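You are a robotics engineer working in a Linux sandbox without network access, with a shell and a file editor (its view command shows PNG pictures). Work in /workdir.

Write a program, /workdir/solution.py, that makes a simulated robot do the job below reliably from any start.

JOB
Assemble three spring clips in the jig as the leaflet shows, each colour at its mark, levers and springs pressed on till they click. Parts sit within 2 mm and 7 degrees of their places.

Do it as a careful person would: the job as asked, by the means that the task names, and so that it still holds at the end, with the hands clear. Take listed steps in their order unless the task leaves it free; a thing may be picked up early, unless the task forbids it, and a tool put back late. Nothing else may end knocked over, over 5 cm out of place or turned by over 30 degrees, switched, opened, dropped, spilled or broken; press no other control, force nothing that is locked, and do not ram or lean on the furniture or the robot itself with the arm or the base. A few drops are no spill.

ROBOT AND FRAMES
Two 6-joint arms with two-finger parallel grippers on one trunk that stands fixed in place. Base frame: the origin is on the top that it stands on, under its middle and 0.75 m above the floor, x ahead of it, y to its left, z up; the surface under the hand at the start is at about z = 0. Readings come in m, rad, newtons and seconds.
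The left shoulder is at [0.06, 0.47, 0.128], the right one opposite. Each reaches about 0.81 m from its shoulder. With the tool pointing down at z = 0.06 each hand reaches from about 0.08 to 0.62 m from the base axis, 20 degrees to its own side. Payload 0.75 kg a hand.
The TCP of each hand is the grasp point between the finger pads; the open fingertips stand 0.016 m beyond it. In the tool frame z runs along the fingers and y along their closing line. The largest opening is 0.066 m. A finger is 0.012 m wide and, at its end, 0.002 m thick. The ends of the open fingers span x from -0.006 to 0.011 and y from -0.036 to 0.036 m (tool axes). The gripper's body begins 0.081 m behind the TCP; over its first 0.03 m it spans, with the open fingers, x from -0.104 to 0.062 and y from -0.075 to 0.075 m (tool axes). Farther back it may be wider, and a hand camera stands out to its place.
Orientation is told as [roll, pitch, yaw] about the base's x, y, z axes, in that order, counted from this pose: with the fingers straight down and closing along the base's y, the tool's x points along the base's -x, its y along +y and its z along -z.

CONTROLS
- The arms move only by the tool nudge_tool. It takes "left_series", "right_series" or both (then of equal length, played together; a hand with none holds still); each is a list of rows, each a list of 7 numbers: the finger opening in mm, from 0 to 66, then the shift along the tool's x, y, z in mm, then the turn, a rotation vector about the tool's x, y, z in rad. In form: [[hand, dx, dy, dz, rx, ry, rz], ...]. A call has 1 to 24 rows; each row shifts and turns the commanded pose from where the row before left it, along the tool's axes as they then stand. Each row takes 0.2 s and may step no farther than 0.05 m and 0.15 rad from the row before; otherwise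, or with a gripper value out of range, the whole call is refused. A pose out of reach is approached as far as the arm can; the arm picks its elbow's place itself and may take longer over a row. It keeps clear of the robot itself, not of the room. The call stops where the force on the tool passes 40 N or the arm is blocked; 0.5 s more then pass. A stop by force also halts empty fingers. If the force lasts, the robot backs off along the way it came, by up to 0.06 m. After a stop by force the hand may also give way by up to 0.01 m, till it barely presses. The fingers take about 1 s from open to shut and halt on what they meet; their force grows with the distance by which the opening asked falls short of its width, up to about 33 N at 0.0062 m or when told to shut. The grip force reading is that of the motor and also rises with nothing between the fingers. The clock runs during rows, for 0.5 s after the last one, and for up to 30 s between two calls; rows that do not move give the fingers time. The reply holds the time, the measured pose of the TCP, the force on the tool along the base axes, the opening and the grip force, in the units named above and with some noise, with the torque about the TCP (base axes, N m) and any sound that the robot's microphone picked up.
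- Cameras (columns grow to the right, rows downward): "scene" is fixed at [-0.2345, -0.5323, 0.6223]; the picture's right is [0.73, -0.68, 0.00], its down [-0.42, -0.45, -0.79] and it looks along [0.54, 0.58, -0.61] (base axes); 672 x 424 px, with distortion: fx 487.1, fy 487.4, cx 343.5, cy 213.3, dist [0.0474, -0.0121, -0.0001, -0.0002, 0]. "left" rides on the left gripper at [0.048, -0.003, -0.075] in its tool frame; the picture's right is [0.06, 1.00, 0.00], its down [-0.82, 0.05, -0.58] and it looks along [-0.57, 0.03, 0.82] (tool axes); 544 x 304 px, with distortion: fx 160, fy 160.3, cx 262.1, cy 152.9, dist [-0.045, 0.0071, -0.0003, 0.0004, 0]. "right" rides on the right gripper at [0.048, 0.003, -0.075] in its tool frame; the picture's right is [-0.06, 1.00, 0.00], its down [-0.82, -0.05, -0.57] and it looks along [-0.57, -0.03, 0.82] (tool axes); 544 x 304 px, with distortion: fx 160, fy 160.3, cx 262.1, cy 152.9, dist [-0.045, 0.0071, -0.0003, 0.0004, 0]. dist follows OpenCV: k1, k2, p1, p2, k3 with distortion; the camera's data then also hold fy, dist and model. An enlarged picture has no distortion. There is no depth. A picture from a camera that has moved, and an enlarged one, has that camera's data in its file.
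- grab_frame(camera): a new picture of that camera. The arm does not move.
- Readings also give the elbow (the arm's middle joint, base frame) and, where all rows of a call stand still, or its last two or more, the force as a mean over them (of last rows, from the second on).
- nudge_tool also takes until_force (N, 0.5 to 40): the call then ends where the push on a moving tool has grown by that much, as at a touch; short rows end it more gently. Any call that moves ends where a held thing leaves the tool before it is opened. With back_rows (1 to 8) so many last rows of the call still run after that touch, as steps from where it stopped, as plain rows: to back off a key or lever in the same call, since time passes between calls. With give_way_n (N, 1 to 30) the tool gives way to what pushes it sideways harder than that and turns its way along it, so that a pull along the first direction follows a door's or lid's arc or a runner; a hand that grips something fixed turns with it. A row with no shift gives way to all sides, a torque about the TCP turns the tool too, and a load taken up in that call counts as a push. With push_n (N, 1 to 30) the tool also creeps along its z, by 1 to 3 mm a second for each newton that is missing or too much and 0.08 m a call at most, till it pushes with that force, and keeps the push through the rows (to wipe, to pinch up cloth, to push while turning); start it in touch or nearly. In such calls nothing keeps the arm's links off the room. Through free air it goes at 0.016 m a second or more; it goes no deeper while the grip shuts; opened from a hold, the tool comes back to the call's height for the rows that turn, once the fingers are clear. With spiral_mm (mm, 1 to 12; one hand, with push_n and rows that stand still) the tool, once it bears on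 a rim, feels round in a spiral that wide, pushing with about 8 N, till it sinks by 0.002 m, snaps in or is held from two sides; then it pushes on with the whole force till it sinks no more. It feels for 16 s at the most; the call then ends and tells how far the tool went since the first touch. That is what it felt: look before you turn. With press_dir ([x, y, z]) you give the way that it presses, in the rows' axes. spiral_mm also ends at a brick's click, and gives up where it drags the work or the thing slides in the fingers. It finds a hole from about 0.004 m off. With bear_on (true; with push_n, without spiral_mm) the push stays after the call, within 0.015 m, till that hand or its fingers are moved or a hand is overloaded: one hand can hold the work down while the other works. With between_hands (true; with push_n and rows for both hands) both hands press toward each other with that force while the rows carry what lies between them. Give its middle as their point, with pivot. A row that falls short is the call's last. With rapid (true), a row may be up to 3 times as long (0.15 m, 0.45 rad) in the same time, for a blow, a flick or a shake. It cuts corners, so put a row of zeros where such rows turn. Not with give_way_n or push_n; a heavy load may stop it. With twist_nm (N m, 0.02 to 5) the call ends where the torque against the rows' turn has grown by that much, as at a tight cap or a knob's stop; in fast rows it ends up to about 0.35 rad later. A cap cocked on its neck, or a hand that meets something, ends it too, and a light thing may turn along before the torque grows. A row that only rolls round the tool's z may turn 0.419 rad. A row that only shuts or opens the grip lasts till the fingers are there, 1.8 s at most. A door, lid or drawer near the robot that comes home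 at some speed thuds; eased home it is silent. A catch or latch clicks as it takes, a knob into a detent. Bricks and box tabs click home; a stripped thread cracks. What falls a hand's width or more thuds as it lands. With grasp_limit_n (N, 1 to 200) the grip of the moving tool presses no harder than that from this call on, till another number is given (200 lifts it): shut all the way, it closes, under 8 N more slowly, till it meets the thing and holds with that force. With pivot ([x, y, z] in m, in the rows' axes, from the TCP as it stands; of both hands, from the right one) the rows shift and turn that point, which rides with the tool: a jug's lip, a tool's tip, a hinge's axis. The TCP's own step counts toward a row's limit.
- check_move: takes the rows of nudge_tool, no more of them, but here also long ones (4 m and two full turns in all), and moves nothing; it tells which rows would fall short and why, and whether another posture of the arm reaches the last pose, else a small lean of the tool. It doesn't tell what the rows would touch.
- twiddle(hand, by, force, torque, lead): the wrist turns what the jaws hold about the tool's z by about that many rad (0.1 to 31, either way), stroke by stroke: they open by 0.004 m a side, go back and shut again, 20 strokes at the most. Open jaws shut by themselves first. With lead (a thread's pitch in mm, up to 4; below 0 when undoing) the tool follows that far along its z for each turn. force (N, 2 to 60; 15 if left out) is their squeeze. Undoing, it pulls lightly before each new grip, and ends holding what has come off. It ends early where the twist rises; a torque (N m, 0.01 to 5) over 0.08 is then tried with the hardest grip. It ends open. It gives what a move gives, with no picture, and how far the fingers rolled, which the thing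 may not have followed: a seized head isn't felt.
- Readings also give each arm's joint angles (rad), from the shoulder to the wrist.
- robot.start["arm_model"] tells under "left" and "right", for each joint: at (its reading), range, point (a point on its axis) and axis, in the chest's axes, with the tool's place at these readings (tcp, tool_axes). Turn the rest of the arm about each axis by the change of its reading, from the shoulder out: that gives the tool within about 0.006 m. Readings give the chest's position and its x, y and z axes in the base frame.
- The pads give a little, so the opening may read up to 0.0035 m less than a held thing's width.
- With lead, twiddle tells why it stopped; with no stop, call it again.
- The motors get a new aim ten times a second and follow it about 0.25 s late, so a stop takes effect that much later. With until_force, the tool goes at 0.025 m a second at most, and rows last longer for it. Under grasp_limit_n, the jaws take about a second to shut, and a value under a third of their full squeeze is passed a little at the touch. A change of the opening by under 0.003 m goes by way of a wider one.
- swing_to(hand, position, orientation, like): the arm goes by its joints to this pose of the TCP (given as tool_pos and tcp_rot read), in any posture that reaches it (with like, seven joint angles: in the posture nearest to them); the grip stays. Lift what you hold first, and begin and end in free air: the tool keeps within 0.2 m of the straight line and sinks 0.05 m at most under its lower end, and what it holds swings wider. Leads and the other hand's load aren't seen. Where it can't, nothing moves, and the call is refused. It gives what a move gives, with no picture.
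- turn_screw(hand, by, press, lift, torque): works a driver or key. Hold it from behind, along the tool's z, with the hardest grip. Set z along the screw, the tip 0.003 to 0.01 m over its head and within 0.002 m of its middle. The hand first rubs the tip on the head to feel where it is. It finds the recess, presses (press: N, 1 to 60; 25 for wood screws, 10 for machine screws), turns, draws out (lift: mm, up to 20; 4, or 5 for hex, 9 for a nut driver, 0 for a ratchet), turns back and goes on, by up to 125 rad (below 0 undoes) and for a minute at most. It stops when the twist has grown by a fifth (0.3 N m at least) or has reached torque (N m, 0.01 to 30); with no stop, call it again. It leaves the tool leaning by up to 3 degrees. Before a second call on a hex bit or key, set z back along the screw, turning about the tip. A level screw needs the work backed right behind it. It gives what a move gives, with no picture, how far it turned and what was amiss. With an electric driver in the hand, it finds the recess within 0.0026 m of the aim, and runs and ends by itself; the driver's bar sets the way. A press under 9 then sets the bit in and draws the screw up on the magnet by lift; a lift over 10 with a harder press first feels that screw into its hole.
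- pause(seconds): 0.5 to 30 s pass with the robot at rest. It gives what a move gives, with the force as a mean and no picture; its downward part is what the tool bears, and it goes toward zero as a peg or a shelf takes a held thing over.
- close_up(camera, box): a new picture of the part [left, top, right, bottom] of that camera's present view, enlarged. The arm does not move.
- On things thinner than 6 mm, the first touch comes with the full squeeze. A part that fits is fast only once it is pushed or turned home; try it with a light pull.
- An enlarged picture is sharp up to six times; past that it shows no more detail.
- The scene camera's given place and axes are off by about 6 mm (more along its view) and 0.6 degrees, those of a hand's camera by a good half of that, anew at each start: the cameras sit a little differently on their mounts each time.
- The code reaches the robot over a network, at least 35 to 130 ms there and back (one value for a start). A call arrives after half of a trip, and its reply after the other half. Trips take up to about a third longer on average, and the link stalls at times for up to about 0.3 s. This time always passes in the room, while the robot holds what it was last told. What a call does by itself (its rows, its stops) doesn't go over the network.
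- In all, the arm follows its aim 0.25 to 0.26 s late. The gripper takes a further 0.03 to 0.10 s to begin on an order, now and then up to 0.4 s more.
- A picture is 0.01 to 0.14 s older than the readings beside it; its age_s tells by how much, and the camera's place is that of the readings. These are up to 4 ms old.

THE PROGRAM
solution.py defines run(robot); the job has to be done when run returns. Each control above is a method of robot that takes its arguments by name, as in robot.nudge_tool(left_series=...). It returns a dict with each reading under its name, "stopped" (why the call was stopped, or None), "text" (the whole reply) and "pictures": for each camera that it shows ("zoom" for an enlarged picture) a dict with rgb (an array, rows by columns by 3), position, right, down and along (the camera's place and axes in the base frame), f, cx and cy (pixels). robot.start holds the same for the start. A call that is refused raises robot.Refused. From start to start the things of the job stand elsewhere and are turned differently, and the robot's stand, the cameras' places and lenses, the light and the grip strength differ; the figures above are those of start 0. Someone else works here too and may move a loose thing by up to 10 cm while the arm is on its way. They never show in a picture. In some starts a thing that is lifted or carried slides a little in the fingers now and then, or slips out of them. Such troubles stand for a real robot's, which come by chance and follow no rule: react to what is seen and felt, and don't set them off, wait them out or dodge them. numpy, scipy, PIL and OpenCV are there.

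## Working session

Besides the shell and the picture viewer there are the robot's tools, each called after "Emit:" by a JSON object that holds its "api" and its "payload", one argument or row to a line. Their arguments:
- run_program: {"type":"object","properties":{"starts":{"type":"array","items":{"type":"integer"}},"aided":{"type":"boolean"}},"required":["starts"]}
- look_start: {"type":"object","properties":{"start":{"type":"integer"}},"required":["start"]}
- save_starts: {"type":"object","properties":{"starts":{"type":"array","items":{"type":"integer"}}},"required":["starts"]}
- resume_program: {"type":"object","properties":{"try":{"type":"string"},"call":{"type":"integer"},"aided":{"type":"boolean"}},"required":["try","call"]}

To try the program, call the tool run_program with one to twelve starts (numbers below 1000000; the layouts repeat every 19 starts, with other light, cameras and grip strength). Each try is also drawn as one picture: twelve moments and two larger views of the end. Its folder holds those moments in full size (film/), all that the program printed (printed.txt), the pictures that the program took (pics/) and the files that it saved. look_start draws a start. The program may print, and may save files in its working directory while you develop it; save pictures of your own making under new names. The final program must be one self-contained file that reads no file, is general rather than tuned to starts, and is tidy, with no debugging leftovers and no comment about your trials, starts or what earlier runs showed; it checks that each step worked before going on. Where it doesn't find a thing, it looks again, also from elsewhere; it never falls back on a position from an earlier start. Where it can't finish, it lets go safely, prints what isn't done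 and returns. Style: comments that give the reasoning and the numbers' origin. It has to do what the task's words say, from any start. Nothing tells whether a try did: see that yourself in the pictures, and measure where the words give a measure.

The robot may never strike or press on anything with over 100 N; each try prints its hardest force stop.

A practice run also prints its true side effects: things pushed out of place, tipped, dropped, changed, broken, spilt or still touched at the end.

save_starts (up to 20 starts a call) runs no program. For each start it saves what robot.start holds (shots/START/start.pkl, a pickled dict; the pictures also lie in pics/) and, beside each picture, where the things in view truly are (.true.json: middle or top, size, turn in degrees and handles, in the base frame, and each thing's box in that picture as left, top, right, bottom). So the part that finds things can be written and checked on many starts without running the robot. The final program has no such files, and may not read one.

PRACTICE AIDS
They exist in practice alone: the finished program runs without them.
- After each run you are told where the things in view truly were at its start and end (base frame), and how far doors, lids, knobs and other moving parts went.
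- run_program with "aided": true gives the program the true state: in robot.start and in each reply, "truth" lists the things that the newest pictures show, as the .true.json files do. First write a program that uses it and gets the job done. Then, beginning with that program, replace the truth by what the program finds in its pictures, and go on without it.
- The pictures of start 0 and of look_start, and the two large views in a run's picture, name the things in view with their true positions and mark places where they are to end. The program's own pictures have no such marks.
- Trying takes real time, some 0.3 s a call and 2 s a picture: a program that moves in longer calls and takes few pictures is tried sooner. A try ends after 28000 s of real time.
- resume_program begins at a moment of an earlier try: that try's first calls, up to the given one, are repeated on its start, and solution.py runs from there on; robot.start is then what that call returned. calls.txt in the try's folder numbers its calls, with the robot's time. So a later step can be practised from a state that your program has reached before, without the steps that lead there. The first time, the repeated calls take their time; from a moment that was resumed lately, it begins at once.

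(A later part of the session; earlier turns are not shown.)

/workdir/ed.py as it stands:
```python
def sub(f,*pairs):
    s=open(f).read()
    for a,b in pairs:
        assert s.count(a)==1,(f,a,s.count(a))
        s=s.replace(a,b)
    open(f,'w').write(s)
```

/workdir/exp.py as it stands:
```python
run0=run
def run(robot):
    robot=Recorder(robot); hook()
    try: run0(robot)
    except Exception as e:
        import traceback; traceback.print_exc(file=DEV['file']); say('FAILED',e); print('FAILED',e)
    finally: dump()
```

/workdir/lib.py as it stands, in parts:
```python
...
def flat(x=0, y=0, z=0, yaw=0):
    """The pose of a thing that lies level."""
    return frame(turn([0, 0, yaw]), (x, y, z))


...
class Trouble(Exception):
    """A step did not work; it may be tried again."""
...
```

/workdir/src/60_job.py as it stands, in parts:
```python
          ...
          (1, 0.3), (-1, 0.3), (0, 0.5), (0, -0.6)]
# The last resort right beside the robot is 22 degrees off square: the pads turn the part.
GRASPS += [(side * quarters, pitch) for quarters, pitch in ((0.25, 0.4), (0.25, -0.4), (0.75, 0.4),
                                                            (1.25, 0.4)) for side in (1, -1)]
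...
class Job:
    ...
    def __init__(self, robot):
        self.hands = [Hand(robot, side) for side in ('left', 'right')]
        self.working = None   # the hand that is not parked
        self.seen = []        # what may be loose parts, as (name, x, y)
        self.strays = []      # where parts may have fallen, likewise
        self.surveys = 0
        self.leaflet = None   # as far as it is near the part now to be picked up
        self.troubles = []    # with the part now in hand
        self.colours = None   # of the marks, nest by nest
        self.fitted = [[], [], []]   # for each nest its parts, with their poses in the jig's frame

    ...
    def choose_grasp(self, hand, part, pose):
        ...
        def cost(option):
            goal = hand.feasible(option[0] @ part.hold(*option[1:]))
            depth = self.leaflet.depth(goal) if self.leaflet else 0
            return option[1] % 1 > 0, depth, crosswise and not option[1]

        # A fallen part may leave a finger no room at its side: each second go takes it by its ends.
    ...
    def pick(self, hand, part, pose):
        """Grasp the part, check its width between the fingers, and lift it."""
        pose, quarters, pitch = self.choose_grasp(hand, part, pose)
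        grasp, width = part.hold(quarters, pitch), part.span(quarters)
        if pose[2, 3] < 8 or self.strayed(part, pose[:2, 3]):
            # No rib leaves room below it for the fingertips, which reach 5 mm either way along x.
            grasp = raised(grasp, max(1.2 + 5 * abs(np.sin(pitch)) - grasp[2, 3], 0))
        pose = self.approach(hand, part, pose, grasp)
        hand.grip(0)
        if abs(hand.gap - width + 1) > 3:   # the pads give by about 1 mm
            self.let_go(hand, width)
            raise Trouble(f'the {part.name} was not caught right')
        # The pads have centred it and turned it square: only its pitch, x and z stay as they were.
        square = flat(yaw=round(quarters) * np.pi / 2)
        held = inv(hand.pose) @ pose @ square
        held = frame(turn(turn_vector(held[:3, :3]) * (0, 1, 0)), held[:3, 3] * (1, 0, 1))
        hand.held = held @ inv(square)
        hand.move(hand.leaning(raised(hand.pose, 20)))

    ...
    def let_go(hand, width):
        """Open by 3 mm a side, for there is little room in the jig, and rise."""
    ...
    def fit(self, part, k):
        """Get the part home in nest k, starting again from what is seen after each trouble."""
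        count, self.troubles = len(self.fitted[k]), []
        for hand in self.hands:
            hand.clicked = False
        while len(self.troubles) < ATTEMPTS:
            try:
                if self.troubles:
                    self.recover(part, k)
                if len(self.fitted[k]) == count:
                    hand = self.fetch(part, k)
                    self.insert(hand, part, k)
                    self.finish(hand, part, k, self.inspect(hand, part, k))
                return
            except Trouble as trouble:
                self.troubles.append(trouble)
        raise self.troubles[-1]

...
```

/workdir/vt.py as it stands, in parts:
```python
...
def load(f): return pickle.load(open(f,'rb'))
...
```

Emit:
{"api": "run_program", "payload": {
  "starts": [203,207,208,210],
  "aided": true
}}

```text
start 203: the program ran to its end; ended at 1078 s after 774 calls; force stops 0; side effects: none; picture: runs/041_start203/film.png
truly, at the start (base frame, m): large clip base middle [0.368, 0.296, 0.021], turned -13.0 degrees; large clip base middle [0.354, 0.251, 0.021], turned 162.0 degrees; large clip base middle [0.347, 0.202, 0.021], turned -17.0 degrees; red clip lever middle [0.309, -0.198, 0.017], turned 23.0 degrees; large clip spring middle [0.373, 0.007, 0.006], turned -98.0 degrees; yellow clip lever middle [0.318, -0.247, 0.017], turned 29.0 degrees; large clip spring middle [0.435, 0.003, 0.006], turned 33.0 degrees; blue clip lever middle [0.279, -0.159, 0.017], turned -152.0 degrees; large clip spring middle [0.394, -0.245, 0.006], turned 178.0 degrees; ribbed parts board middle [0.302, -0.202, 0.008], turned -64.0 degrees; ribbed parts board middle [0.357, 0.25, 0.008], turned -105.0 degrees; leaflet middle [0.602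, 0.062, 0.133], turned -87.0 degrees; brass thumb nut middle [0.295, 0.5, 0.009], turned 90.0 degrees; brass thumb nut middle [0.23, 0.5, 0.009], turned 90.0 degrees
truly, at the end (base frame, m): large clip base middle [0.281, 0.051, 0.026], turned 0.0 degrees; large clip base middle [0.281, 0.113, 0.026], turned 0.0 degrees; large clip base middle [0.281, -0.012, 0.026], turned 0.0 degrees; red clip lever middle [0.276, 0.113, 0.027], turned 0.0 degrees; large clip spring middle [0.268, 0.113, 0.026], turned 1.0 degrees; yellow clip lever middle [0.276, 0.051, 0.027], turned 0.0 degrees; large clip spring middle [0.268, -0.012, 0.026], turned 178.0 degrees; blue clip lever middle [0.277, -0.012, 0.027], turned 0.0 degrees; large clip spring middle [0.268, 0.051, 0.026], turned 0.0 degrees; ribbed parts board middle [0.302, -0.202, 0.008], turned -64.0 degrees; ribbed parts board middle [0.357, 0.25, 0.008], turned -105.0 degrees; brass thumb nut middle [0.23, 0.5, 0.009], turned 90.0 degrees; brass thumb nut middle [0.295, 0.5, 0.009], turned 90.0 degrees; black core insert middle [0.23, 0.575, 0.008], turned -87.0 degrees; brass core insert middle [0.3, 0.575, 0.008], turned -80.0 degrees; thick black washer middle [0.46, 0.513, 0.016], turned -90.0 degrees
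All three clips are assembled.

start 207: the program ran to its end; ended at 1125 s after 785 calls; force stops 0; side effects: none; picture: runs/041_start207/film.png
truly, at the start (base frame, m): large clip base middle [0.3, 0.256, 0.021], turned -19.0 degrees; large clip base middle [0.282, 0.211, 0.021], turned 156.0 degrees; large clip base middle [0.27, 0.164, 0.021], turned -23.0 degrees; red clip lever middle [0.25, -0.294, 0.017], turned 35.0 degrees; large clip spring middle [0.377, 0.186, 0.006], turned 147.0 degrees; yellow clip lever middle [0.27, -0.34, 0.017], turned 41.0 degrees; large clip spring middle [0.29, -0.184, 0.006], turned 81.0 degrees; blue clip lever middle [0.213, -0.262, 0.017], turned -140.0 degrees; large clip spring middle [0.365, -0.224, 0.006], turned -92.0 degrees; leaflet middle [0.54, -0.15, 0.133], turned -90.0 degrees; ribbed parts board middle [0.284, 0.21, 0.008], turned -111.0 degrees; ribbed parts board middle [0.244, -0.299, 0.008], turned -52.0 degrees; brass thumb nut middle [0.295, 0.4, 0.009], turned 90.0 degrees; brass thumb nut middle [0.23, 0.4, 0.009], turned 90.0 degrees; thick black washer middle [0.46, 0.413, 0.016], turned -90.0 degrees; brass core insert middle [0.3, 0.475, 0.008], turned -80.0 degrees
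truly, at the end (base frame, m): large clip base middle [0.281, -0.05, 0.026], turned 0.0 degrees; large clip base middle [0.281, 0.013, 0.026], turned 0.0 degrees; large clip base middle [0.281, -0.112, 0.026], turned 0.0 degrees; red clip lever middle [0.276, 0.013, 0.027], turned 0.0 degrees; large clip spring middle [0.268, 0.013, 0.026], turned -1.0 degrees; yellow clip lever middle [0.277, -0.05, 0.027], turned 0.0 degrees; large clip spring middle [0.268, -0.05, 0.026], turned -1.0 degrees; blue clip lever middle [0.277, -0.112, 0.027], turned 0.0 degrees; large clip spring middle [0.268, -0.112, 0.026], turned 0.0 degrees; ribbed parts board middle [0.244, -0.299, 0.008], turned -52.0 degrees; ribbed parts board middle [0.284, 0.21, 0.008], turned -111.0 degrees; brass thumb nut middle [0.23, 0.4, 0.009], turned 90.0 degrees; brass thumb nut middle [0.295, 0.4, 0.009], turned 90.0 degrees; black core insert middle [0.23, 0.475, 0.008], turned -87.0 degrees; brass core insert middle [0.3, 0.475, 0.008], turned -80.0 degrees; brass core insert middle [0.23, 0.535, 0.008], turned -85.0 degrees
All three clips are assembled.

start 208: the program ran to its end; ended at 955 s after 702 calls; force stops 0; side effects: none; picture: runs/041_start208/film.png
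truly, at the start (base frame, m): large clip base middle [0.321, 0.198, 0.021], turned 10.0 degrees; large clip base middle [0.327, 0.15, 0.021], turned -175.0 degrees; large clip base middle [0.339, 0.103, 0.021], turned 6.0 degrees; red clip lever middle [0.187, -0.271, 0.017], turned -14.0 degrees; large clip spring middle [0.185, 0.315, 0.006], turned 73.0 degrees; yellow clip lever middle [0.165, -0.316, 0.017], turned -8.0 degrees; large clip spring middle [0.386, -0.049, 0.006], turned 135.0 degrees; blue clip lever middle [0.187, -0.222, 0.017], turned 171.0 degrees; large clip spring middle [0.367, -0.099, 0.006], turned -98.0 degrees; leaflet middle [0.53, -0.071, 0.133], turned -93.0 degrees; ribbed parts board middle [0.329, 0.15, 0.008], turned -82.0 degrees; ribbed parts board middle [0.179, -0.27, 0.008], turned -101.0 degrees; brass thumb nut middle [0.245, 0.45, 0.009], turned 90.0 degrees; brass thumb nut middle [0.18, 0.45, 0.009], turned 90.0 degrees; thick black washer middle [0.41, 0.463, 0.016], turned -90.0 degrees; brass core insert middle [0.25, 0.525, 0.008], turned -80.0 degrees
truly, at the end (base frame, m): large clip base middle [0.231, 0.063, 0.026], turned 0.0 degrees; large clip base middle [0.231, 0.001, 0.026], turned 0.0 degrees; large clip base middle [0.231, -0.063, 0.026], turned 0.0 degrees; red clip lever middle [0.227, 0.062, 0.027], turned 0.0 degrees; large clip spring middle [0.218, 0.001, 0.026], turned -1.0 degrees; yellow clip lever middle [0.227, 0.001, 0.027], turned 0.0 degrees; large clip spring middle [0.218, -0.062, 0.026], turned 0.0 degrees; blue clip lever middle [0.227, -0.063, 0.027], turned 0.0 degrees; large clip spring middle [0.218, 0.063, 0.026], turned 0.0 degrees; ribbed parts board middle [0.179,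 -0.27, 0.008], turned -101.0 degrees; brass thumb nut middle [0.18, 0.45, 0.009], turned 90.0 degrees; brass thumb nut middle [0.245, 0.45, 0.009], turned 90.0 degrees; ribbed parts board middle [0.329, 0.15, 0.008], turned -82.0 degrees; black core insert middle [0.18, 0.525, 0.008], turned -87.0 degrees; brass core insert middle [0.25, 0.525, 0.008], turned -80.0 degrees; steel locating ring middle [0.33, 0.55, 0.005], turned -90.0 degrees
All three clips are assembled.

start 210: the program ran to its end; ended at 1045 s after 751 calls; force stops 0; side effects: none; picture: runs/041_start210/film.png
truly, at the start (base frame, m): large clip base middle [0.201, 0.248, 0.021], turned 16.0 degrees; large clip base middle [0.212, 0.202, 0.021], turned -169.0 degrees; large clip base middle [0.23, 0.156, 0.021], turned 12.0 degrees; red clip lever middle [0.272, -0.264, 0.017], turned 32.0 degrees; large clip spring middle [0.355, 0.044, 0.006], turned 27.0 degrees; yellow clip lever middle [0.288, -0.311, 0.017], turned 38.0 degrees; large clip spring middle [0.401, -0.092, 0.006], turned -46.0 degrees; blue clip lever middle [0.236, -0.231, 0.017], turned -143.0 degrees; large clip spring middle [0.385, -0.288, 0.006], turned 24.0 degrees; ribbed parts board middle [0.214, 0.202, 0.008], turned -76.0 degrees; ribbed parts board middle [0.265, -0.269, 0.008], turned -55.0 degrees; leaflet middle [0.593, 0.027, 0.133], turned -90.0 degrees; brass thumb nut middle [0.295, 0.4, 0.009], turned 90.0 degrees; brass thumb nut middle [0.23, 0.4, 0.009], turned 90.0 degrees; thick black washer middle [0.46, 0.413, 0.016], turned -90.0 degrees; brass core insert middle [0.3, 0.475, 0.008], turned -80.0 degrees
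truly, at the end (base frame, m): large clip base middle [0.281, 0.012, 0.026], turned 0.0 degrees; large clip base middle [0.281, -0.051, 0.026], turned 0.0 degrees; large clip base middle [0.281, -0.113, 0.026], turned 0.0 degrees; red clip lever middle [0.277, 0.012, 0.027], turned 0.0 degrees; large clip spring middle [0.268, 0.012, 0.026], turned 180.0 degrees; yellow clip lever middle [0.277, -0.05, 0.027], turned 0.0 degrees; large clip spring middle [0.268, -0.113, 0.026], turned -180.0 degrees; blue clip lever middle [0.277, -0.112, 0.027], turned 0.0 degrees; large clip spring middle [0.268, -0.051, 0.026], turned 180.0 degrees; ribbed parts board middle [0.265, -0.269, 0.008], turned -55.0 degrees; ribbed parts board middle [0.214, 0.202, 0.008], turned -76.0 degrees; brass thumb nut middle [0.23, 0.4, 0.009], turned 90.0 degrees; brass thumb nut middle [0.295, 0.4, 0.009], turned 90.0 degrees; black core insert middle [0.23, 0.475, 0.008], turned -87.0 degrees; brass core insert middle [0.3, 0.475, 0.008], turned -80.0 degrees; brass core insert middle [0.23, 0.535, 0.008], turned -85.0 degrees
All three clips are assembled.
```

```bash
cd /workdir && for d in runs/041*; do echo == $d; grep -n -i -E "SKEW|trouble|landed|grasp [^0]|grasp 0 [^0]|grasp 0 0\.|grasp 0\.|STOPPED" $d/say.txt | cut -c1-200| head -24; done
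```

```text
== runs/041_start203
46:[102 153s] grasp 0.25 -0.40
53:[114 166s] SKEW base (-1.42 0.00 -2.81 | 0.0 22.4 0.0) (1.33 0.16 -3.09 | 0.2 23.6 2.0)
57:[126 180s] grasp 1 0.30
63:[146 213s] TROUBLE the base was not caught right
72:[168 247s] TROUBLE the base is no longer where it was
171:[351 497s] grasp -0.75 0.40
178:[365 515s] SKEW blue lever (1.19 0.00 -3.29 | -22.6 0.0 90.0) (1.02 0.52 -2.99 | -21.1 -10.0 68.9)
182:[377 530s] grasp 0 0.50
189:[389 543s] SKEW blue lever (2.19 0.00 -3.01 | 0.0 -28.6 0.0) (1.55 -0.04 -2.71 | -1.1 -29.4 -0.5)
298:[567 780s] grasp -1.25 0.40
310:[594 816s] SKEW spring (2.11 0.00 -5.45 | -22.4 0.0 90.0) (4.08 0.01 -5.38 | -24.8 0.2 90.5)
314:[606 831s] grasp 0 0.50
321:[624 857s] SKEW spring (4.96 0.00 -2.59 | 0.0 -28.7 0.0) (4.77 -0.00 -2.71 | -0.2 -29.1 0.8)
== runs/041_start207
45:[98 137s] grasp 0.25 0.40
52:[110 150s] SKEW base (1.43 0.00 -3.70 | 0.0 -22.6 0.0) (-2.47 0.04 -4.75 | 0.7 -22.4 0.1)
56:[122 162s] grasp 1 0.30
61:[138 188s] TROUBLE the base was not caught right
162:[331 471s] grasp 0.25 -0.40
168:[364 532s] TROUBLE the blue lever was not caught right
294:[629 926s] grasp -0.75 0.40
302:[644 941s] SKEW spring (3.13 0.00 -5.37 | -22.3 0.0 90.0) (5.51 0.03 -4.87 | -22.4 -0.7 88.2)
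306:[658 959s] grasp 0 -0.60
314:[672 972s] SKEW spring (-1.25 0.00 -6.19 | 0.0 34.4 0.0) (-0.32 -0.15 -6.76 | -1.1 34.1 -0.9)
== runs/041_start208
54:[97 119s] grasp -0.75 0.40
59:[110 138s] TROUBLE the base was not caught right
178:[307 399s] grasp -1.25 0.40
182:[317 417s] TROUBLE the right hand was held up
295:[521 702s] grasp 0.75 0.40
302:[541 730s] SKEW spring (2.12 0.00 -5.21 | 22.7 -0.0 -90.0) (-0.63 -0.18 -5.58 | 22.7 -0.0 -90.7)
306:[553 744s] grasp -1 0.30
316:[585 792s] SKEW spring (0.78 0.00 -5.24 | -17.0 0.0 90.0) (0.75 -0.01 -5.03 | -17.2 0.0 90.1)
== runs/041_start210
45:[92 118s] grasp -1.25 0.40
51:[129 193s] TROUBLE the base was not caught right
183:[358 510s] grasp 0.75 0.40
190:[388 556s] SKEW blue lever (0.76 0.00 -3.41 | 22.4 0.0 -90.0) (0.54 -0.39 -2.94 | 21.5 -8.5 -69.2)
194:[401 573s] grasp 0 -0.40
199:[413 588s] TROUBLE the blue lever was not caught right
315:[588 825s] grasp -0.25 -0.40
323:[603 840s] SKEW spring (-0.74 0.00 -5.05 | 0.0 22.3 0.0) (-1.08 -0.22 -4.33 | 6.7 21.6 20.8)
327:[615 853s] grasp 1 0.30
335:[631 873s] SKEW spring (0.46 0.00 -4.16 | 16.8 0.0 -90.0) (0.56 -0.00 -4.11 | 16.8 -0.0 -90.1)
```

```bash
cd /workdir && sed -n 57,64p runs/041_start203/say.txt | cut -c1-170; sed -n 56,62p runs/041_start207/say.txt | cut -c1-170;  sed -n 162,168p runs/041_start207/say.txt | cut -c1-170; sed -n 54,59p runs/041_start208/say.txt | cut -c1-170; sed -n 178,182p runs/041_start208/say.txt | cut -c1-370;  sed -n 45,51p runs/041_start210/say.txt | cut -c1-170; sed -n 194,199p runs/041_start210/say.txt | cut -c1-170; grep -A9 "grasp 1 0.30" runs/03[0-5]*/say.txt runs/02*/say.txt | grep -E "grasp|held|TROUBLE" | cut -c1-170
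python3 - <<'E'
import pickle
for r,n in (('041_start203',146),('041_start207',138),('041_start207',364),('041_start208',110),('041_start210',129),('041_start210',413)):
    log=pickle.load(open(f'runs/{r}/log.pkl','rb'))
    print(r,[ (i,round(1000*log[i][2]['left_finger_gap'],1),round(1000*log[i][2]['right_finger_gap'],1)) for i in range(n-6,n+1) if 'left_finger_gap' in log[i][2]])
E
```

```text
[126 180s] grasp 1 0.30
[128 185s]   fit base 0.84 (13.84 4.18 -30.39 | 18.3 -1.4 -90.6)
[130 187s]   fit base 0.89 (11.34 0.78 -32.00 | 18.1 -0.4 -90.3)
[132 188s]   fit base 0.86 (3.65 -0.13 -11.69 | 17.4 -0.1 -90.4)
[141 206s]   settle True 9 calls 18s [ 0.1  0.  -9.6] -> [-0.07 -0.38 -0.05 -3.57  1.55  0.26]
[143 207s]   fit base 0.84 (0.77 0.37 -2.81 | 17.4 0.2 -89.9)
[146 213s] TROUBLE the base was not caught right
[150 220s]   jig 0.84 (284.14 46.96 19.10 | -0.5 0.0 0.9)
[122 162s] grasp 1 0.30
[124 167s]   fit base 0.87 (14.34 2.55 -30.96 | 18.7 0.2 -90.2)
[126 168s]   fit base 0.87 (3.96 0.47 -10.47 | 17.5 0.0 -89.9)
[133 181s]   settle True 7 calls 13s [-0.5  0.7 -8.5] -> [ 0.13 -0.14 -0.37 -3.58 -0.99  2.95]
[135 182s]   fit base 0.87 (-0.24 -0.79 -3.01 | 16.8 -0.1 -89.7)
[138 188s] TROUBLE the base was not caught right
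[144 200s]   jig 0.86 (284.39 -41.73 18.56 | 0.0 0.0 0.0)
[331 471s] grasp 0.25 -0.40
[333 475s]   fit lever 0.97 (-14.12 6.47 -27.25 | -9.6 21.0 -23.7)
[335 476s]   fit lever 0.98 (-10.23 1.19 -26.72 | -9.0 21.1 -24.0)
[337 478s]   fit lever 0.98 (-5.07 -1.31 -12.94 | -9.3 20.8 -24.5)
[359 526s]   settle True 22 calls 48s [  0.8  -1.1 -10.7] -> [  0.5   -0.43   0.     2.72 -10.22  -4.87]
[361 527s]   fit lever 0.96 (-1.02 -0.62 -3.18 | -9.1 20.4 -24.4)
[364 532s] TROUBLE the blue lever was not caught right
[97 119s] grasp -0.75 0.40
[99 124s]   fit base 0.86 (15.82 -2.50 -29.61 | -21.6 -9.3 69.0)
[101 125s]   fit base 0.87 (4.43 0.32 -8.12 | -21.0 -8.9 69.1)
[105 131s]   settle True 4 calls 6s [ 0.6 -0.8 -6. ] -> [ 0.03 -0.5  -0.69 -2.31 -2.39  4.68]
[107 131s]   fit base 0.90 (1.69 -0.07 -3.20 | -21.5 -8.7 69.5)
[110 138s] TROUBLE the base was not caught right
[307 399s] grasp -1.25 0.40
[310 411s]   fit lever 0.99 (17.39 -13.32 -27.25 | -21.2 9.9 110.9)
[312 412s]   fit lever 0.99 (11.32 -0.54 -26.46 | -21.1 9.2 110.8)
[314 414s]   fit lever 0.99 (5.92 -0.51 -10.88 | -21.4 9.3 110.9)
[317 417s] TROUBLE the right hand was held up
[92 118s] grasp -1.25 0.40
[94 124s]   fit base 0.88 (20.33 -3.96 -33.46 | -21.6 7.7 110.7)
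[96 125s]   fit base 0.89 (12.21 0.91 -25.82 | -21.5 8.7 110.8)
[98 127s]   fit base 0.90 (4.78 0.58 -10.19 | -21.3 8.7 110.8)
[124 186s]   settle False 26 calls 60s [ 0.4 -0.6 -8.1] -> [  0.31  -0.96  -0.44 -10.93  -1.99   7.32]
[126 187s]   fit base 0.91 (2.12 0.95 -3.15 | -21.9 8.7 111.3)
[129 193s] TROUBLE the base was not caught right
[401 573s] grasp 0 -0.40
[403 577s]   fit lever 0.95 (-16.69 -2.88 -32.59 | -0.2 23.1 0.6)
[405 578s]   fit lever 0.95 (-4.22 0.18 -9.93 | -0.3 23.0 0.2)
[408 583s]   settle True 3 calls 5s [-0.6  0.  -7.6] -> [ 0.03 -0.07  0.18 -0.78 -1.77  5.85]
[410 584s]   fit lever 0.97 (-0.93 -0.47 -3.25 | 0.0 22.9 0.4)
[413 588s] TROUBLE the blue lever was not caught right
runs/034_start103/say.txt:[604 861s] grasp 1 0.30
runs/034_start103/say.txt-[615 879s] TROUBLE a finger has landed on something beside the spring
runs/034_start103/say.txt:[636 911s] grasp 1 0.30
runs/034_start103/say.txt-[685 978s] held (0.56 0.00 -5.30 | 17.3 0.0 -90.0) 7.00
runs/029_start46/say.txt:[329 482s] grasp 1 0.30
runs/029_start46/say.txt-[349 520s] held (0.90 0.00 -5.26 | 16.8 0.0 -90.0) 7.00
041_start203 [(140, 61.9, 66.0), (141, 61.9, 66.0), (142, 61.9, 66.0), (144, 16.4, 66.0), (145, 56.4, 66.0), (146, 56.4, 66.0)]
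041_start207 [(132, 62.0, 66.0), (133, 62.0, 66.0), (134, 62.0, 66.0), (136, 16.4, 66.0), (137, 56.4, 66.0), (138, 56.4, 66.0)]
041_start207 [(358, 49.9, 40.0), (359, 49.9, 40.0), (360, 49.9, 40.0), (362, 49.9, 0.0), (363, 49.9, 34.1), (364, 49.9, 34.1)]
041_start208 [(104, 61.6, 65.9), (105, 61.4, 65.9), (106, 61.8, 65.9), (108, 0.0, 65.9), (109, 55.5, 65.9), (110, 55.5, 65.9)]
041_start210 [(123, 62.0, 66.0), (124, 62.0, 66.0), (125, 61.7, 66.0), (127, 15.8, 66.0), (128, 56.1, 66.0), (129, 56.1, 66.0)]
041_start210 [(407, 28.7, 39.9), (408, 28.7, 39.9), (409, 28.7, 39.9), (411, 28.7, 23.1), (412, 28.7, 34.0), (413, 28.7, 34.0)]
```

```bash
cd /workdir && grep -h -E "depth" runs/0[2-4]*/say.txt | sed 's/.*depth/depth/' | sort | uniq -c; cat src/50_survey.py
```

```text
    491 depth 0
      1 depth 68.86
# --------------------------------------------------------------------------------------- survey

HUES = {'red': 0, 'yellow': 48, 'blue': 218}   # of the levers and marks, in degrees, as measured


def colour_masks(image, grey, saturation):
    """Where each lever colour shows, once the camera's cast is taken out by the table's grey."""
    hue, strength, value = cv2.split(cv2.cvtColor(np.float32(image * grey.mean() / grey),
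                                                  cv2.COLOR_RGB2HSV))
    vivid = (strength > saturation) & (value > 0.55 * grey.mean())
    return {name: vivid & (abs((hue - at + 180) % 360 - 180) < 22) for name, at in HUES.items()}


def tone(colour, grey, saturation):
    """A lever's colour, or else 'pale' like a base or 'dark' like a nest."""
    masks = colour_masks(colour[None, None], grey, saturation)
    names = [name for name, mask in masks.items() if mask.any()]
    return names[0] if names else 'pale' if colour.mean() > 0.9 * grey.mean() else 'dark'


def disc(width):
    return cv2.getStructuringElement(cv2.MORPH_ELLIPSE, (width, width))


def closed(mask):
    """The mask with gaps of under 5 pixels filled."""
    return cv2.morphologyEx(np.uint8(mask), cv2.MORPH_CLOSE, disc(5))


def blobs(mask):
    """Outline, middle, width and length of each patch of a mask."""
    outlines, _ = cv2.findContours(np.uint8(mask), cv2.RETR_EXTERNAL, cv2.CHAIN_APPROX_NONE)
    for outline in outlines:
        middle, sides, _ = cv2.minAreaRect(outline)
        yield outline, np.array(middle), min(sides) + 1, max(sides) + 1


def rough(image):
    """Where a plan of 1 mm grain has edges. Shade and mottle change by under 4 % a mm."""
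    level = cv2.GaussianBlur(np.log(image.mean(axis=2) + 10), (0, 0), 0.8)
    return np.hypot(*np.gradient(level)) > 0.04


def clutter(view, hand, shape, pose):
    """The share of edges in a ring of 15 mm round a thing."""
    reach = int(abs(shape.edges).max()) + 17
    image, ring = view.plan(pose, reach, 1.0)
    grid = np.mgrid[-reach:reach + 1, -reach:reach + 1].T
    ring &= abs(norm(grid, axis=2) - reach + 7.5) < 7.5
    ring[ring] = ~finger_shape(hand.gap, 2).hides(put(pose, lifted(grid[ring], 0)), view.eye)
    return rough(image)[ring].sum() / max(ring.sum(), 1)


def table_plan(view, hand, centre, reach):
    """A level plan of 1 mm grain round a point, and where it shows more than the fingers."""
    plane = inv(hand.pose) @ flat(*centre)
    image, seen = view.plan(plane, reach, 1.0)
    grid = np.mgrid[-reach:reach + 1:4, -reach:reach + 1:4].T
    behind = finger_shape(hand.gap, 1.5).hides(put(plane, lifted(grid.reshape(-1, 2), 0)), view.eye)
    behind = behind.reshape(grid.shape[:2]).repeat(4, axis=0).repeat(4, axis=1)
    return image, seen & ~behind[:len(seen), :len(seen)]


def paper_in(image, seen):
    """Where a plan shows the leaflet: a smooth area, larger than a part and paler than the table.

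    The exposure varies, but a third of each picture or more is table.
    """
    light = image.mean(axis=2)
    smooth = np.uint8(seen & ~rough(image))
    table = np.percentile(light[seen], 25)
    paper = np.zeros_like(smooth)
    for outline, _, _, length in blobs(smooth):
        if length > 70:
            area = cv2.drawContours(np.zeros_like(smooth), [outline], 0, 1, cv2.FILLED) & smooth
            if np.median(light[area > 0]) > 1.5 * table:
                cv2.fillConvexPoly(paper, cv2.convexHull(outline), 1)
    return paper


def sightings(view, hand):
    """What may be a mark or a part in a picture from high up, as (kind, x, y).

    Sizes tell them apart, with a wide margin: marks have 12 x 26 mm, levers 30 x 36, bases 23 x 50
    and springs 8 x 13. A close look has to confirm each.
    """
    reach = 330
    centre = put(hand.pose, (40, 0, 0))[:2]
    image, seen = table_plan(view, hand, (*centre, 10), reach)
    if hand.grey is None:
        hand.grey = np.median(image[seen], axis=0)
    light, paper = image.mean(axis=2), paper_in(image, seen)
    found = []

    def note(kind, middle):
        found.append((kind, *(centre + middle - reach)))

    def in_open(middle):
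        """The leaflet's drawings must not count."""
        return not paper[int(middle[1]), int(middle[0])]

    # Glare bleaches yellow to a saturation of 0.26; bright paper has up to 0.13.
    saturation = np.interp(image.max(axis=2), (150, 220), (0.4, 0.18))
    for colour, mask in colour_masks(image, hand.grey, saturation).items():
        for _, middle, width, length in blobs(mask & seen):
            if 8 < width < 17 and 20 < length < 33:
                note(colour + ' mark', middle)
            elif width >= 17 and 28 < length < 52 and in_open(middle):
                note(colour + ' lever', middle)
    # A base is white, and narrow enough to vanish when the picture is opened by 35 mm.
    white = (image / hand.grey).min(axis=2)
    ground = cv2.morphologyEx(white, cv2.MORPH_OPEN, disc(35))
    for _, middle, width, length in blobs(seen & (white > ground + 0.4) & (white > 1.15)):
        if 16 < width < 38 and 38 < length < 66 and in_open(middle):
            note('base', middle)
    # A spring may shine or look dark: it is a small spot with plain ground all round it.
    odd = abs(light - cv2.medianBlur(np.uint8(light), 31)) > 0.17 * hand.grey.mean()
    for _, middle, width, length in blobs(closed(odd & seen)):
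        if 5 < width < 22 and 8 < length < 28 and in_open(middle):
            around = np.arange(36) * np.pi / 18
            u, v = np.clip(middle + (length / 2 + 5) * np.c_[np.cos(around), np.sin(around)],
                           0, 2 * reach).astype(int).T
            plain = seen[v, u] & ~odd[v, u] & (abs(light[v, u] / np.median(light[v, u]) - 1) < 0.2)
            if plain.mean() > 0.75:
                note('spring', middle)
    return found


def jig_in(view, hand, seen):
    """The jig's pose in the hand frame and its marks' colours, if their row has been sighted."""
    marks = [(kind.split()[0], np.array(place)) for kind, *place in seen if kind.endswith('mark')]
    best, found = GOOD, None
    for row in itertools.permutations(marks, 3):
        colours, (left, middle, right) = zip(*row)
        if (len(set(colours)) == 3 and abs(norm(left - right) / (2 * NEST_PITCH) - 1) < 0.12
                and norm(left + right - 2 * middle) < 12):
            yaw = np.arctan2(*(left - right)[::-1]) - np.pi / 2
            guess = inv(hand.pose) @ flat(*middle, 10, yaw) @ flat(-MARK_X, 0, NEST_HEIGHT)
            pose, quality = view.fit(JIG, guess, (20, 20, 20, 0.05, 0.05, 0.1), hand.fingers(),
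                                     radii=(9, 7, 5, 4, 3, 2, 2, 2))
            if quality > best:
                best, found = quality, (pose, colours)
    return found


@dataclass
class Leaflet:
    """As much of the leaflet as showed. It stands loose, and leans back by 1 mm for each 2 up."""
    foot: np.ndarray   # the middle of its lower edge, with x to the back
    half: float        # of that edge's length

    def depth(self, pose):
        """How far the gripper's body comes into it at this pose, with a margin of 8 mm."""
        x, y, z = put(inv(self.foot) @ pose, BODY).T
        return max(np.minimum(x - z / 2, self.half - abs(y)).max() + 8, 0)

    def backed(self, pose):
        """The pose, drawn back till the body, of 140 mm radius when pitched, is free to turn."""
        x, _, z = put(inv(self.foot) @ pose, (0, 0, 60))
        return flat(*-max(x - z / 2 + 140, 0) * self.foot[:3, 0]) @ pose


def leaflet_near(view, hand, place):
    """The leaflet, if it shows round this place: a large pale patch beyond the jig."""
    reach, floor = 160, hand.jig[2, 3] - NEST_FLOOR
    image, seen = table_plan(view, hand, (*place, floor), reach)
    ahead = np.arange(-reach, reach + 1)
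    light = image.mean(axis=2)
    table = np.median(light[seen & (ahead < 0)])
    pale = seen & (light > 1.35 * table) & (place[0] + ahead > hand.jig[0, 3] + 60)
    step = np.roll(light, -3, axis=1) > 1.3 * np.roll(light, 3, axis=1)   # glare has no sharp edge
    step &= abs(ahead) < reach - 3
    found = None
    for outline, _, _, _ in blobs(closed(pale)):
        points = np.array([(u, v) for u, v in outline[:, 0] if step[v, u]])
        if cv2.contourArea(outline) > 2000 and len(points):   # a base has half that area
            # The foot is the longest straight stretch on the robot's side.
            for yaw in np.radians(np.arange(-30, 31)):
                x, y, _ = put(flat(yaw=-yaw), lifted(points - reach + place, 0)).T
                edge = y[x < x.min() + 2.5]
                if np.ptp(edge) / 2 > (found.half if found else 15):
                    middle = flat(x.min(), edge.min() + np.ptp(edge) / 2, floor)
                    found = Leaflet(flat(yaw=yaw) @ middle, np.ptp(edge) / 2)
    return found
```

```bash
cd /workdir && cat src/30_vision.py; for f in runs/0[2-4]*/say.txt; do awk -v f=$f '/located/{l=$0} /grasp (1|-1|0 -?0\.)/{print f, $3,$4,$5, substr(l, index(l,"located"), 90)}' $f; done | grep -v -E "^runs/04" | awk '{print $2,$3,$4,$6,$7,$8,$9,$10,$11,$12,$13,$14,$15}' | sort | head -60
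```

```text
# --------------------------------------------------------------------------------------- vision

# A fit's quality is the share of the model's edges that the picture shows. Blur and glare leave a
# true fit 0.65 to 1; by chance, up to about 0.4 match on the table, and less on a black nest.
GOOD, FAIR, POOR = 0.6, 0.45, 0.3


def best_of(fits):
    return max(fits, key=lambda fit: fit[1])


class View:
    """An enlarged, hence undistorted, hand camera picture. Poses in it are in the hand frame."""

    def __init__(self, picture, mount):
        self.rgb = picture['rgb'].astype(np.float32)
        self.smooth = cv2.GaussianBlur(self.rgb, (0, 0), 0.7)
        self.size = np.array(self.rgb.shape[1::-1])
        self.eye = mount[:3, 3]
        self.focal = picture['f']
        lens = np.array([[self.focal, 0, picture['cx']], [0, self.focal, picture['cy']], [0, 0, 1]])
        self.matrix = lens @ inv(mount)[:3]

    def project(self, points):
        image = points @ self.matrix[:, :3].T + self.matrix[:, 3]
        return image[..., :2] / np.maximum(image[..., 2:], 1e-3)

    def plan(self, plane, reach, grain):
        """The picture laid onto the plane z = 0 of a pose (column x, row y), and where it holds."""
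        count = 2 * round(reach / grain) + 1
        corner = -(count // 2) * grain
        mapping = (self.matrix @ plane)[:, [0, 1, 3]] @ [[grain, 0, corner], [0, grain, corner],
                                                         [0, 0, 1]]
        shrink = grain * self.focal / norm(plane[:3, 3] - self.eye)
        source = cv2.GaussianBlur(self.rgb, (0, 0), max(0.4 * shrink, 0.3))   # against aliasing
        flags = cv2.WARP_INVERSE_MAP | cv2.INTER_LINEAR
        image = cv2.warpPerspective(source, mapping, (count, count), flags=flags,
                                    borderMode=cv2.BORDER_REPLICATE)
        seen = cv2.warpPerspective(np.ones_like(source[..., 0]), mapping, (count, count),
                                   flags=flags)
        return image, seen > 0.99

    def edge_points(self, shape, pose, cover, spacing):
        """Points on the shape's visible edges, `spacing` pixels apart, with their directions."""
        ends = self.project(put(pose, shape.edges))
        lengths = norm(ends[:, 1] - ends[:, 0], axis=1)
        counts = np.clip(np.round((lengths - 3) / spacing + 0.3), 0, 400).astype(int)
        edge = np.repeat(np.arange(len(counts)), counts)
        share = np.concatenate([(np.arange(n) + 0.5) / max(n, 1) for n in counts])
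        share = 0.5 + (share - 0.5) * (1 - 3 / lengths[edge])   # corners blur: keep off them
        along = shape.edges[edge, 1] - shape.edges[edge, 0]
        points = shape.edges[edge, 0] + along * share[:, None]
        pixels = self.project(put(pose, points))
        keep = np.flatnonzero(((pixels > 4) & (pixels < self.size - 5)).all(axis=1))
        keep = keep[~(shape.at(pose) + cover).hides(put(pose, points[keep]), self.eye)]
        # Two edges that run side by side within the blur show as one: the first listed stays.
        heading = (ends[edge, 1] - ends[edge, 0]) / lengths[edge, None]
        first, second = keep[cKDTree(pixels[keep]).query_pairs(3.2, output_type='ndarray')].T
        offset = pixels[second] - pixels[first]
        beside = abs((offset * heading[first]).sum(axis=1)) < 0.7 * spacing
        beside &= abs((heading[first] * heading[second]).sum(axis=1)) > 0.95
        beside &= edge[first] != edge[second]
        keep = np.setdiff1d(keep, second[beside])
        return points[keep], along[keep] / norm(along[keep], axis=1, keepdims=True)

    def find_edges(self, pixels, heading, radius):
        """Square to each heading: that direction, and the best edge's offset and contrast."""
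        across = np.c_[-heading[:, 1], heading[:, 0]]
        steps = np.arange(-radius - 0.75, radius + 0.8, 0.25)
        line = pixels[:, None] + across[:, None] * steps[:, None]
        profile = np.mean([cv2.remap(self.smooth, np.float32(line + heading[:, None] * slide), None,
                                     cv2.INTER_LINEAR, borderMode=cv2.BORDER_REPLICATE)
                           for slide in (-1.5, 0, 1.5)], axis=0)
        slope = norm(profile[:, 4:] - profile[:, :-4], axis=2)
        before, here, after, steps = slope[:, :-2], slope[:, 1:-1], slope[:, 2:], steps[3:-3]
        # Among the slope's peaks the nearer ones count more; a parabola refines the best.
        merit = ((here >= before) & (here > after)) * here * np.exp(-(steps / radius) ** 2)
        best = np.arange(len(pixels)), merit.argmax(axis=1)
        bend = np.minimum((before - 2 * here + after)[best], -1e-6)
        offset = steps[best[1]] + np.clip(0.125 * (before - after)[best] / bend, -0.25, 0.25)
        return across, offset, np.where(merit[best] > 0, here[best], 0)

    def fit(self, shape, guess, spread, cover=Shape(), radii=(7, 5, 3, 2, 2)):
        """The pose that lays the shape's edges on the picture's, and its quality.

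        spread: how far the guess may be off (three shifts, three turns, in the shape's axes).
        cover: what stands in front of the shape. radii: each round's search range in pixels.
        """
        pose, quality = guess, 0.0
        for count, radius in enumerate(radii):
            if count in (0, 2):
                points, along = self.edge_points(shape, pose, cover, 3.0)
            if len(points) < 12:
                return guess, 0.0
            pixels = self.project(put(pose, points))
            heading = self.project(put(pose, points + 0.1 * along)) - pixels
            heading /= norm(heading, axis=1, keepdims=True) + 1e-9
            across, offset, contrast = self.find_edges(pixels, heading, radius)
            # How far each of six small motions of the shape moves each point across its edge.
            motions = [frame(turn(step[3:]), step[:3]) for step in np.eye(6) * 1e-4]
            effect = np.stack([((self.project(put(pose @ motion, points)) - pixels) * across).sum(1)
                               for motion in motions], axis=1) / 1e-4
            # Edges barely above the grain, of 2 grey levels, count less, and so do those that
            # disagree with the rest (Cauchy weights).
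            trust = np.clip((contrast - 2) / 10, 0, 1)
            stiffness = np.diag(1 / np.square(spread))
            strayed = difference(inv(guess) @ pose, np.eye(4))
            step = np.zeros(6)
            for width in radius * np.array([1.0, 0.5, 0.3, 0.2, 0.2]):
                weight = trust / (1 + ((offset - effect @ step) / width) ** 2)
                step = np.linalg.solve(effect.T * weight @ effect + stiffness,
                                       effect.T @ (weight * offset) - stiffness @ strayed)
            pose = pose @ frame(turn(step[3:]), step[:3])
            quality = np.mean((abs(offset - effect @ step) < 0.8) & (contrast > 4))
        return pose, quality

    def hunt(self, shape, guesses, reach, cover=Shape(), grain=0.5):
        """Slide each guess up to `reach` in its own plane to where its edges match best.

        Returns the moved guesses, best first. They must all lie near the first one.
        """
        top = shape.edges[..., 2].mean()
        plane = guesses[0] @ flat(z=top)
        slack = round(reach / grain)
        image, _ = self.plan(plane, reach + 1.5 * abs(shape.edges).max() + 5, grain)
        slope = np.stack([cv2.Sobel(image, -1, *order, scale=0.25) for order in ((1, 0), (0, 1))],
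                         axis=-1)
        slopes = [norm(slope @ np.float32([-np.sin(a), np.cos(a)]), axis=2)
                  for a in np.arange(8) * np.pi / 8]
        # One map of edges for each of eight headings. It saturates, so that a faint outline that
        # is all there beats a few glaring edges, and is blurred to forgive a wrong height.
        maps = []
        for k in range(8):
            edge = np.maximum(slopes[k] - slopes[(k + 4) % 8] - 2, 0)
            maps.append(cv2.GaussianBlur(edge / (edge + 15), (0, 0), 1.2))
        to_plan = inv((self.matrix @ plane)[:, [0, 1, 3]])
        middle = len(image) // 2

        def on_plan(points):
            spots = np.c_[self.project(points), np.ones(len(points))] @ to_plan.T
            return spots[:, :2] / spots[:, 2:] / grain + middle

        found = []
        for guess in guesses:
            points, along = self.edge_points(shape, guess, cover, 6.0)
            spots = on_plan(put(guess, points))
            heading = on_plan(put(guess, points + 0.1 * along)) - spots
            bins = np.round(np.arctan2(heading[:, 1], heading[:, 0]) * 8 / np.pi).astype(int) % 8
            score = np.zeros((2 * slack + 1,) * 2, np.float32)
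            spots = np.clip(np.round(spots), slack, 2 * middle - slack).astype(int)
            for (u, v), k in zip(spots, bins):
                score += maps[k][v - slack:v + slack + 1, u - slack:u + slack + 1]
            _, best, _, (u, v) = cv2.minMaxLoc(score)
            # What lies above the plan, nearer to the eye, moves less than its image on it.
            height, eye = put(inv(plane), [put(guess, (0, 0, top)), self.eye])[:, 2]
            shift = plane[:3, :2] @ [u - slack, v - slack] * grain * (1 - height / eye)
            found.append((best / (len(points) + 10), flat(*shift) @ guess))
        return [pose for _, pose in sorted(found, key=lambda entry: -entry[0])]

    def find(self, shape, guesses, reach, spread, cover):
        """The best fit among the first guess and the likeliest places that a hunt turns up."""
        starts = guesses[:1] + self.hunt(shape, guesses, reach, cover)[:4]
        return best_of(self.fit(shape, start, spread, cover) for start in starts)

    def colour_at(self, points):
        columns, rows = np.clip(self.project(points), 0, self.size - 1).astype(int).T
        return np.median(self.smooth[rows, columns], axis=0)


grasp 0 -0.10 base left [319. 189.] (339.94 162.84 8.31 | 0.0 0.0
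grasp 0 -0.10 base left [349. 156.] (346.92 155.10 8.46 | 0.0 0.0
grasp 0 -0.20 base left [359. 146.] (356.32 144.26 8.19 | 0.0 0.0
grasp 0 -0.20 base left [367. 137.] (365.28 136.03 7.71 | 0.0 0.0
grasp 0 -0.40 base left [373. 130.] (371.68 128.92 8.27 | 0.0 0.0
grasp 0 -0.40 base left [380. 120.] (379.02 119.48 8.69 | 0.0 0.0
grasp 0 -0.40 base left [389. 112.] (387.65 110.65 8.11 | 0.0 0.0
grasp 0 0.10 spring right (445.49 -52.46 3.29 | 0.0 0.0 115.5) 
grasp 0 0.10 spring right (447.66 -51.85 1.73 | 0.0 0.0 115.4) 
grasp 0 0.10 spring right [399. -42.] (390.27 -43.16 2.87 | 0.0 0.0
grasp 0 0.20 spring left (408.59 136.96 3.28 | 0.0 0.0 103.8) 
grasp 0 0.20 spring left (408.63 136.85 3.17 | 0.0 0.0 104.4) 
grasp 0 0.20 spring left (408.83 137.06 3.40 | 0.0 0.0 104.2) 
grasp 0 0.20 spring left [406. 135.] (409.54 136.67 2.52 | 0.0 0.0
grasp 0 0.20 spring left [406. 136.] (408.23 136.41 3.41 | 0.0 0.0
grasp 0 0.20 yellow lever right (176.99 -348.05 15.96 | 0.0 0.0 5.6)
grasp 0 0.20 yellow lever right (177.25 -348.36 15.57 | 0.0 0.0 5.9)
grasp 0 0.20 yellow lever right [ 188. -338.] (176.63 -347.93 15.72 |
grasp 0 0.20 yellow lever right [ 188. -338.] (176.92 -348.08 15.87 |
grasp 0 0.20 yellow lever right [ 188. -339.] (177.22 -348.02 15.75 |
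grasp 0 0.50 spring right (433.58 -206.03 8.14 | 0.0 0.0 103.2) 
grasp 0 0.50 spring right (435.72 -206.38 1.87 | 0.0 0.0 102.6) 
grasp 0 0.50 spring right (488.34 -241.70 9.49 | 0.0 0.0 23.8) 
grasp 0 0.50 spring right (490.02 -241.99 2.64 | 0.0 0.0 24.2) 
grasp 0 0.50 spring right (532.72 -266.57 3.47 | 0.0 0.0 86.2) 
grasp 0 0.50 spring right (533.25 -266.60 3.19 | 0.0 0.0 85.8) 
grasp 0 0.50 spring right [ 435. -206.] (435.85 -206.17 1.96 | 0.0
grasp 0 0.50 spring right [ 435. -207.] (432.50 -206.31 9.07 | 0.0
grasp 0 0.50 spring right [ 528. -267.] (532.52 -267.20 2.30 | 0.0
grasp 1 0 base left [273. 107.] (295.81 131.63 18.86 | 0.0 0.0
grasp 1 0 base left [284. 189.] (270.56 208.51 5.93 | -3.4 -0.6
grasp 1 0 base left [308. 107.] (279.05 99.26 9.43 | 19.1 11.2
grasp 1 0 base right [209. -74.] (237.09 -74.35 9.82 | 4.4 1.4
grasp 1 0 blue lever right [ 268. -145.] (269.83 -146.58 10.38 |
grasp 1 0 blue lever right [ 269. -146.] (269.56 -146.83 10.31 |
grasp 1 0 blue lever right [ 271. -147.] (269.72 -146.98 10.52 |
grasp 1 0 red lever right [ 299. -159.] (298.70 -164.87 7.58 |
grasp 1 0 red lever right [332. -89.] (329.78 -88.29 11.15 | -4.1
grasp 1 0 yellow lever right (130.21 -337.48 16.10 | 0.0 0.0 -29.6)
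grasp 1 0 yellow lever right (130.74 -336.81 15.00 | 0.0 0.0 -29.6)
grasp 1 0 yellow lever right (130.97 -336.62 15.77 | 0.0 0.0 -29.6)
grasp 1 0 yellow lever right (159.61 -349.15 16.73 | 0.0 0.0 -8.1)
grasp 1 0 yellow lever right (159.65 -349.28 16.92 | 0.0 0.0 -8.1)
grasp 1 0 yellow lever right (159.89 -349.56 15.76 | 0.0 0.0 -8.2)
grasp 1 0 yellow lever right [ 131. -341.] (130.45 -337.37 16.08 |
grasp 1 0 yellow lever right [ 132. -342.] (130.28 -337.55 15.41 |
grasp 1 0 yellow lever right [ 162. -357.] (159.10 -349.69 16.01 |
grasp 1 0.30 spring right (436.13 -205.93 1.90 | 0.0 0.0 102.6) 
grasp 1 0.30 spring right [ 361. -149.] (379.37 -154.91 9.24 | 0.0
grasp 1 0.30 spring right [ 361. -149.] (382.46 -154.93 2.36 | 0.0
```

```bash
cd /workdir && grep -l "depth 68" runs/0*/say.txt; grep -B6 -A12 "depth 68" runs/0*/say.txt | cut -c1-220
```

```text
runs/029_start46/say.txt
runs/029_start46/say.txt-[324 476s]   fit spring 0.38 (29.35 -1.23 -166.03 | 0.0 0.3 -4.4)
runs/029_start46/say.txt-[324 476s]   identify 0.38 0.73 [0.643 0.59  0.502]
runs/029_start46/say.txt-[327 482s]   fit spring 0.82 (57.42 -2.35 -192.79 | 1.2 0.7 102.6)
runs/029_start46/say.txt-[327 482s]   identify 0.82 0.45 [1.196 1.118 1.049]
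runs/029_start46/say.txt-[327 482s] located spring right (436.13 -205.93 1.90 | 0.0 0.0 102.6)
runs/029_start46/say.txt-[328 482s] leaflet (345.13 -151.93 0.94 | 0.0 0.0 0.0) 106.00
runs/029_start46/say.txt:[329 482s] depth 68.86
runs/029_start46/say.txt-[329 482s] grasp 1 0.30
runs/029_start46/say.txt-[332 494s]   fit spring 1.00 (17.81 1.99 -35.89 | 17.4 -0.2 -89.6)
runs/029_start46/say.txt-[334 495s]   fit spring 0.80 (13.29 0.59 -33.22 | 17.3 -0.1 -89.6)
runs/029_start46/say.txt-[336 496s]   fit spring 0.99 (2.99 1.02 -13.70 | 17.1 0.1 -90.1)
runs/029_start46/say.txt-[346 517s]   settle True 10 calls 20s [ 1.4 -0.7 -9. ] -> [ 0.44 -0.32 -0.05  3.49 -5.42 -0.43]
runs/029_start46/say.txt-[348 518s]   fit spring 1.00 (0.83 0.42 -5.08 | 16.8 -0.1 -90.0)
runs/029_start46/say.txt-[349 520s] held (0.90 0.00 -5.26 | 16.8 0.0 -90.0) 7.00
runs/029_start46/say.txt-[354 531s]   settle True 2 calls 2s [-0.1  2.2 -4.1] -> [-0.09  0.73  0.59  1.01 -0.47 -0.36]
runs/029_start46/say.txt-[362 546s]   fit spring 1.00 (-2.75 -1.30 -95.92 | 0.1 0.2 1.5)
runs/029_start46/say.txt-[362 546s]   identify 1.00 0.45 [1.443 1.348 1.251]
runs/029_start46/say.txt-[362 546s] located spring left (178.32 39.20 -0.79 | 0.0 0.0 1.5)
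runs/029_start46/say.txt-[363 546s] leaflet
```

```bash
cd /workdir && python3 - <<'E'
import ed
ed.sub('src/60_job.py',
("""            return option[1] % 1 > 0, depth, crosswise and not option[1]
""","""            return depth, self.misses.count(option[1:]), crosswise and not option[1]
"""),
("""        self.troubles = []    # with the part now in hand
""","""        self.troubles = []    # with the part now in hand
        self.misses = []      # the grasps that did not catch it
"""),
("""            self.let_go(hand, width)
            raise Trouble(f'the {part.name} was not caught right')
""","""            self.misses.append((quarters, pitch))
            self.let_go(hand, width)
            raise Trouble(f'the {part.name} was not caught right')
"""),
("""        count, self.troubles = len(self.fitted[k]), []
""","""        count, self.troubles, self.misses = len(self.fitted[k]), [], []
"""),
("""# The last resort right beside the robot is 22 degrees off square: the pads turn the part.
""","""# The last resort, right beside the robot, is 22 degrees off square: good enough to move it away.
"""),
("""        # The pads have centred it and turned it square: only its pitch, x and z stay as they were.
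        square = flat(yaw=round(quarters) * np.pi / 2)
""","""        # The pads have centred it and turned it square: only its pitch, x and z stay as they were.
        square = flat(yaw=round(quarters) * np.pi / 2)
"""))
E
awk 'length>100' src/*.py; ./build.sh exp.py; grep -n "sorted(((pose" -A6 src/60_job.py
```

```text
300:        for option in sorted(((pose, *grasp) for grasp in GRASPS for pose in poses), key=cost):
301-            goal = margin @ option[0] @ part.hold(*option[1:])
302-            hand.opening = part.span(option[1]) + 12
303-            if hand.clear(*self.route(hand, hand.feasible(raised(goal, 45))), hand.feasible(goal)):
304-                return option
305-        raise Trouble(f'the {part.name} lies too close to the robot')
306-
```

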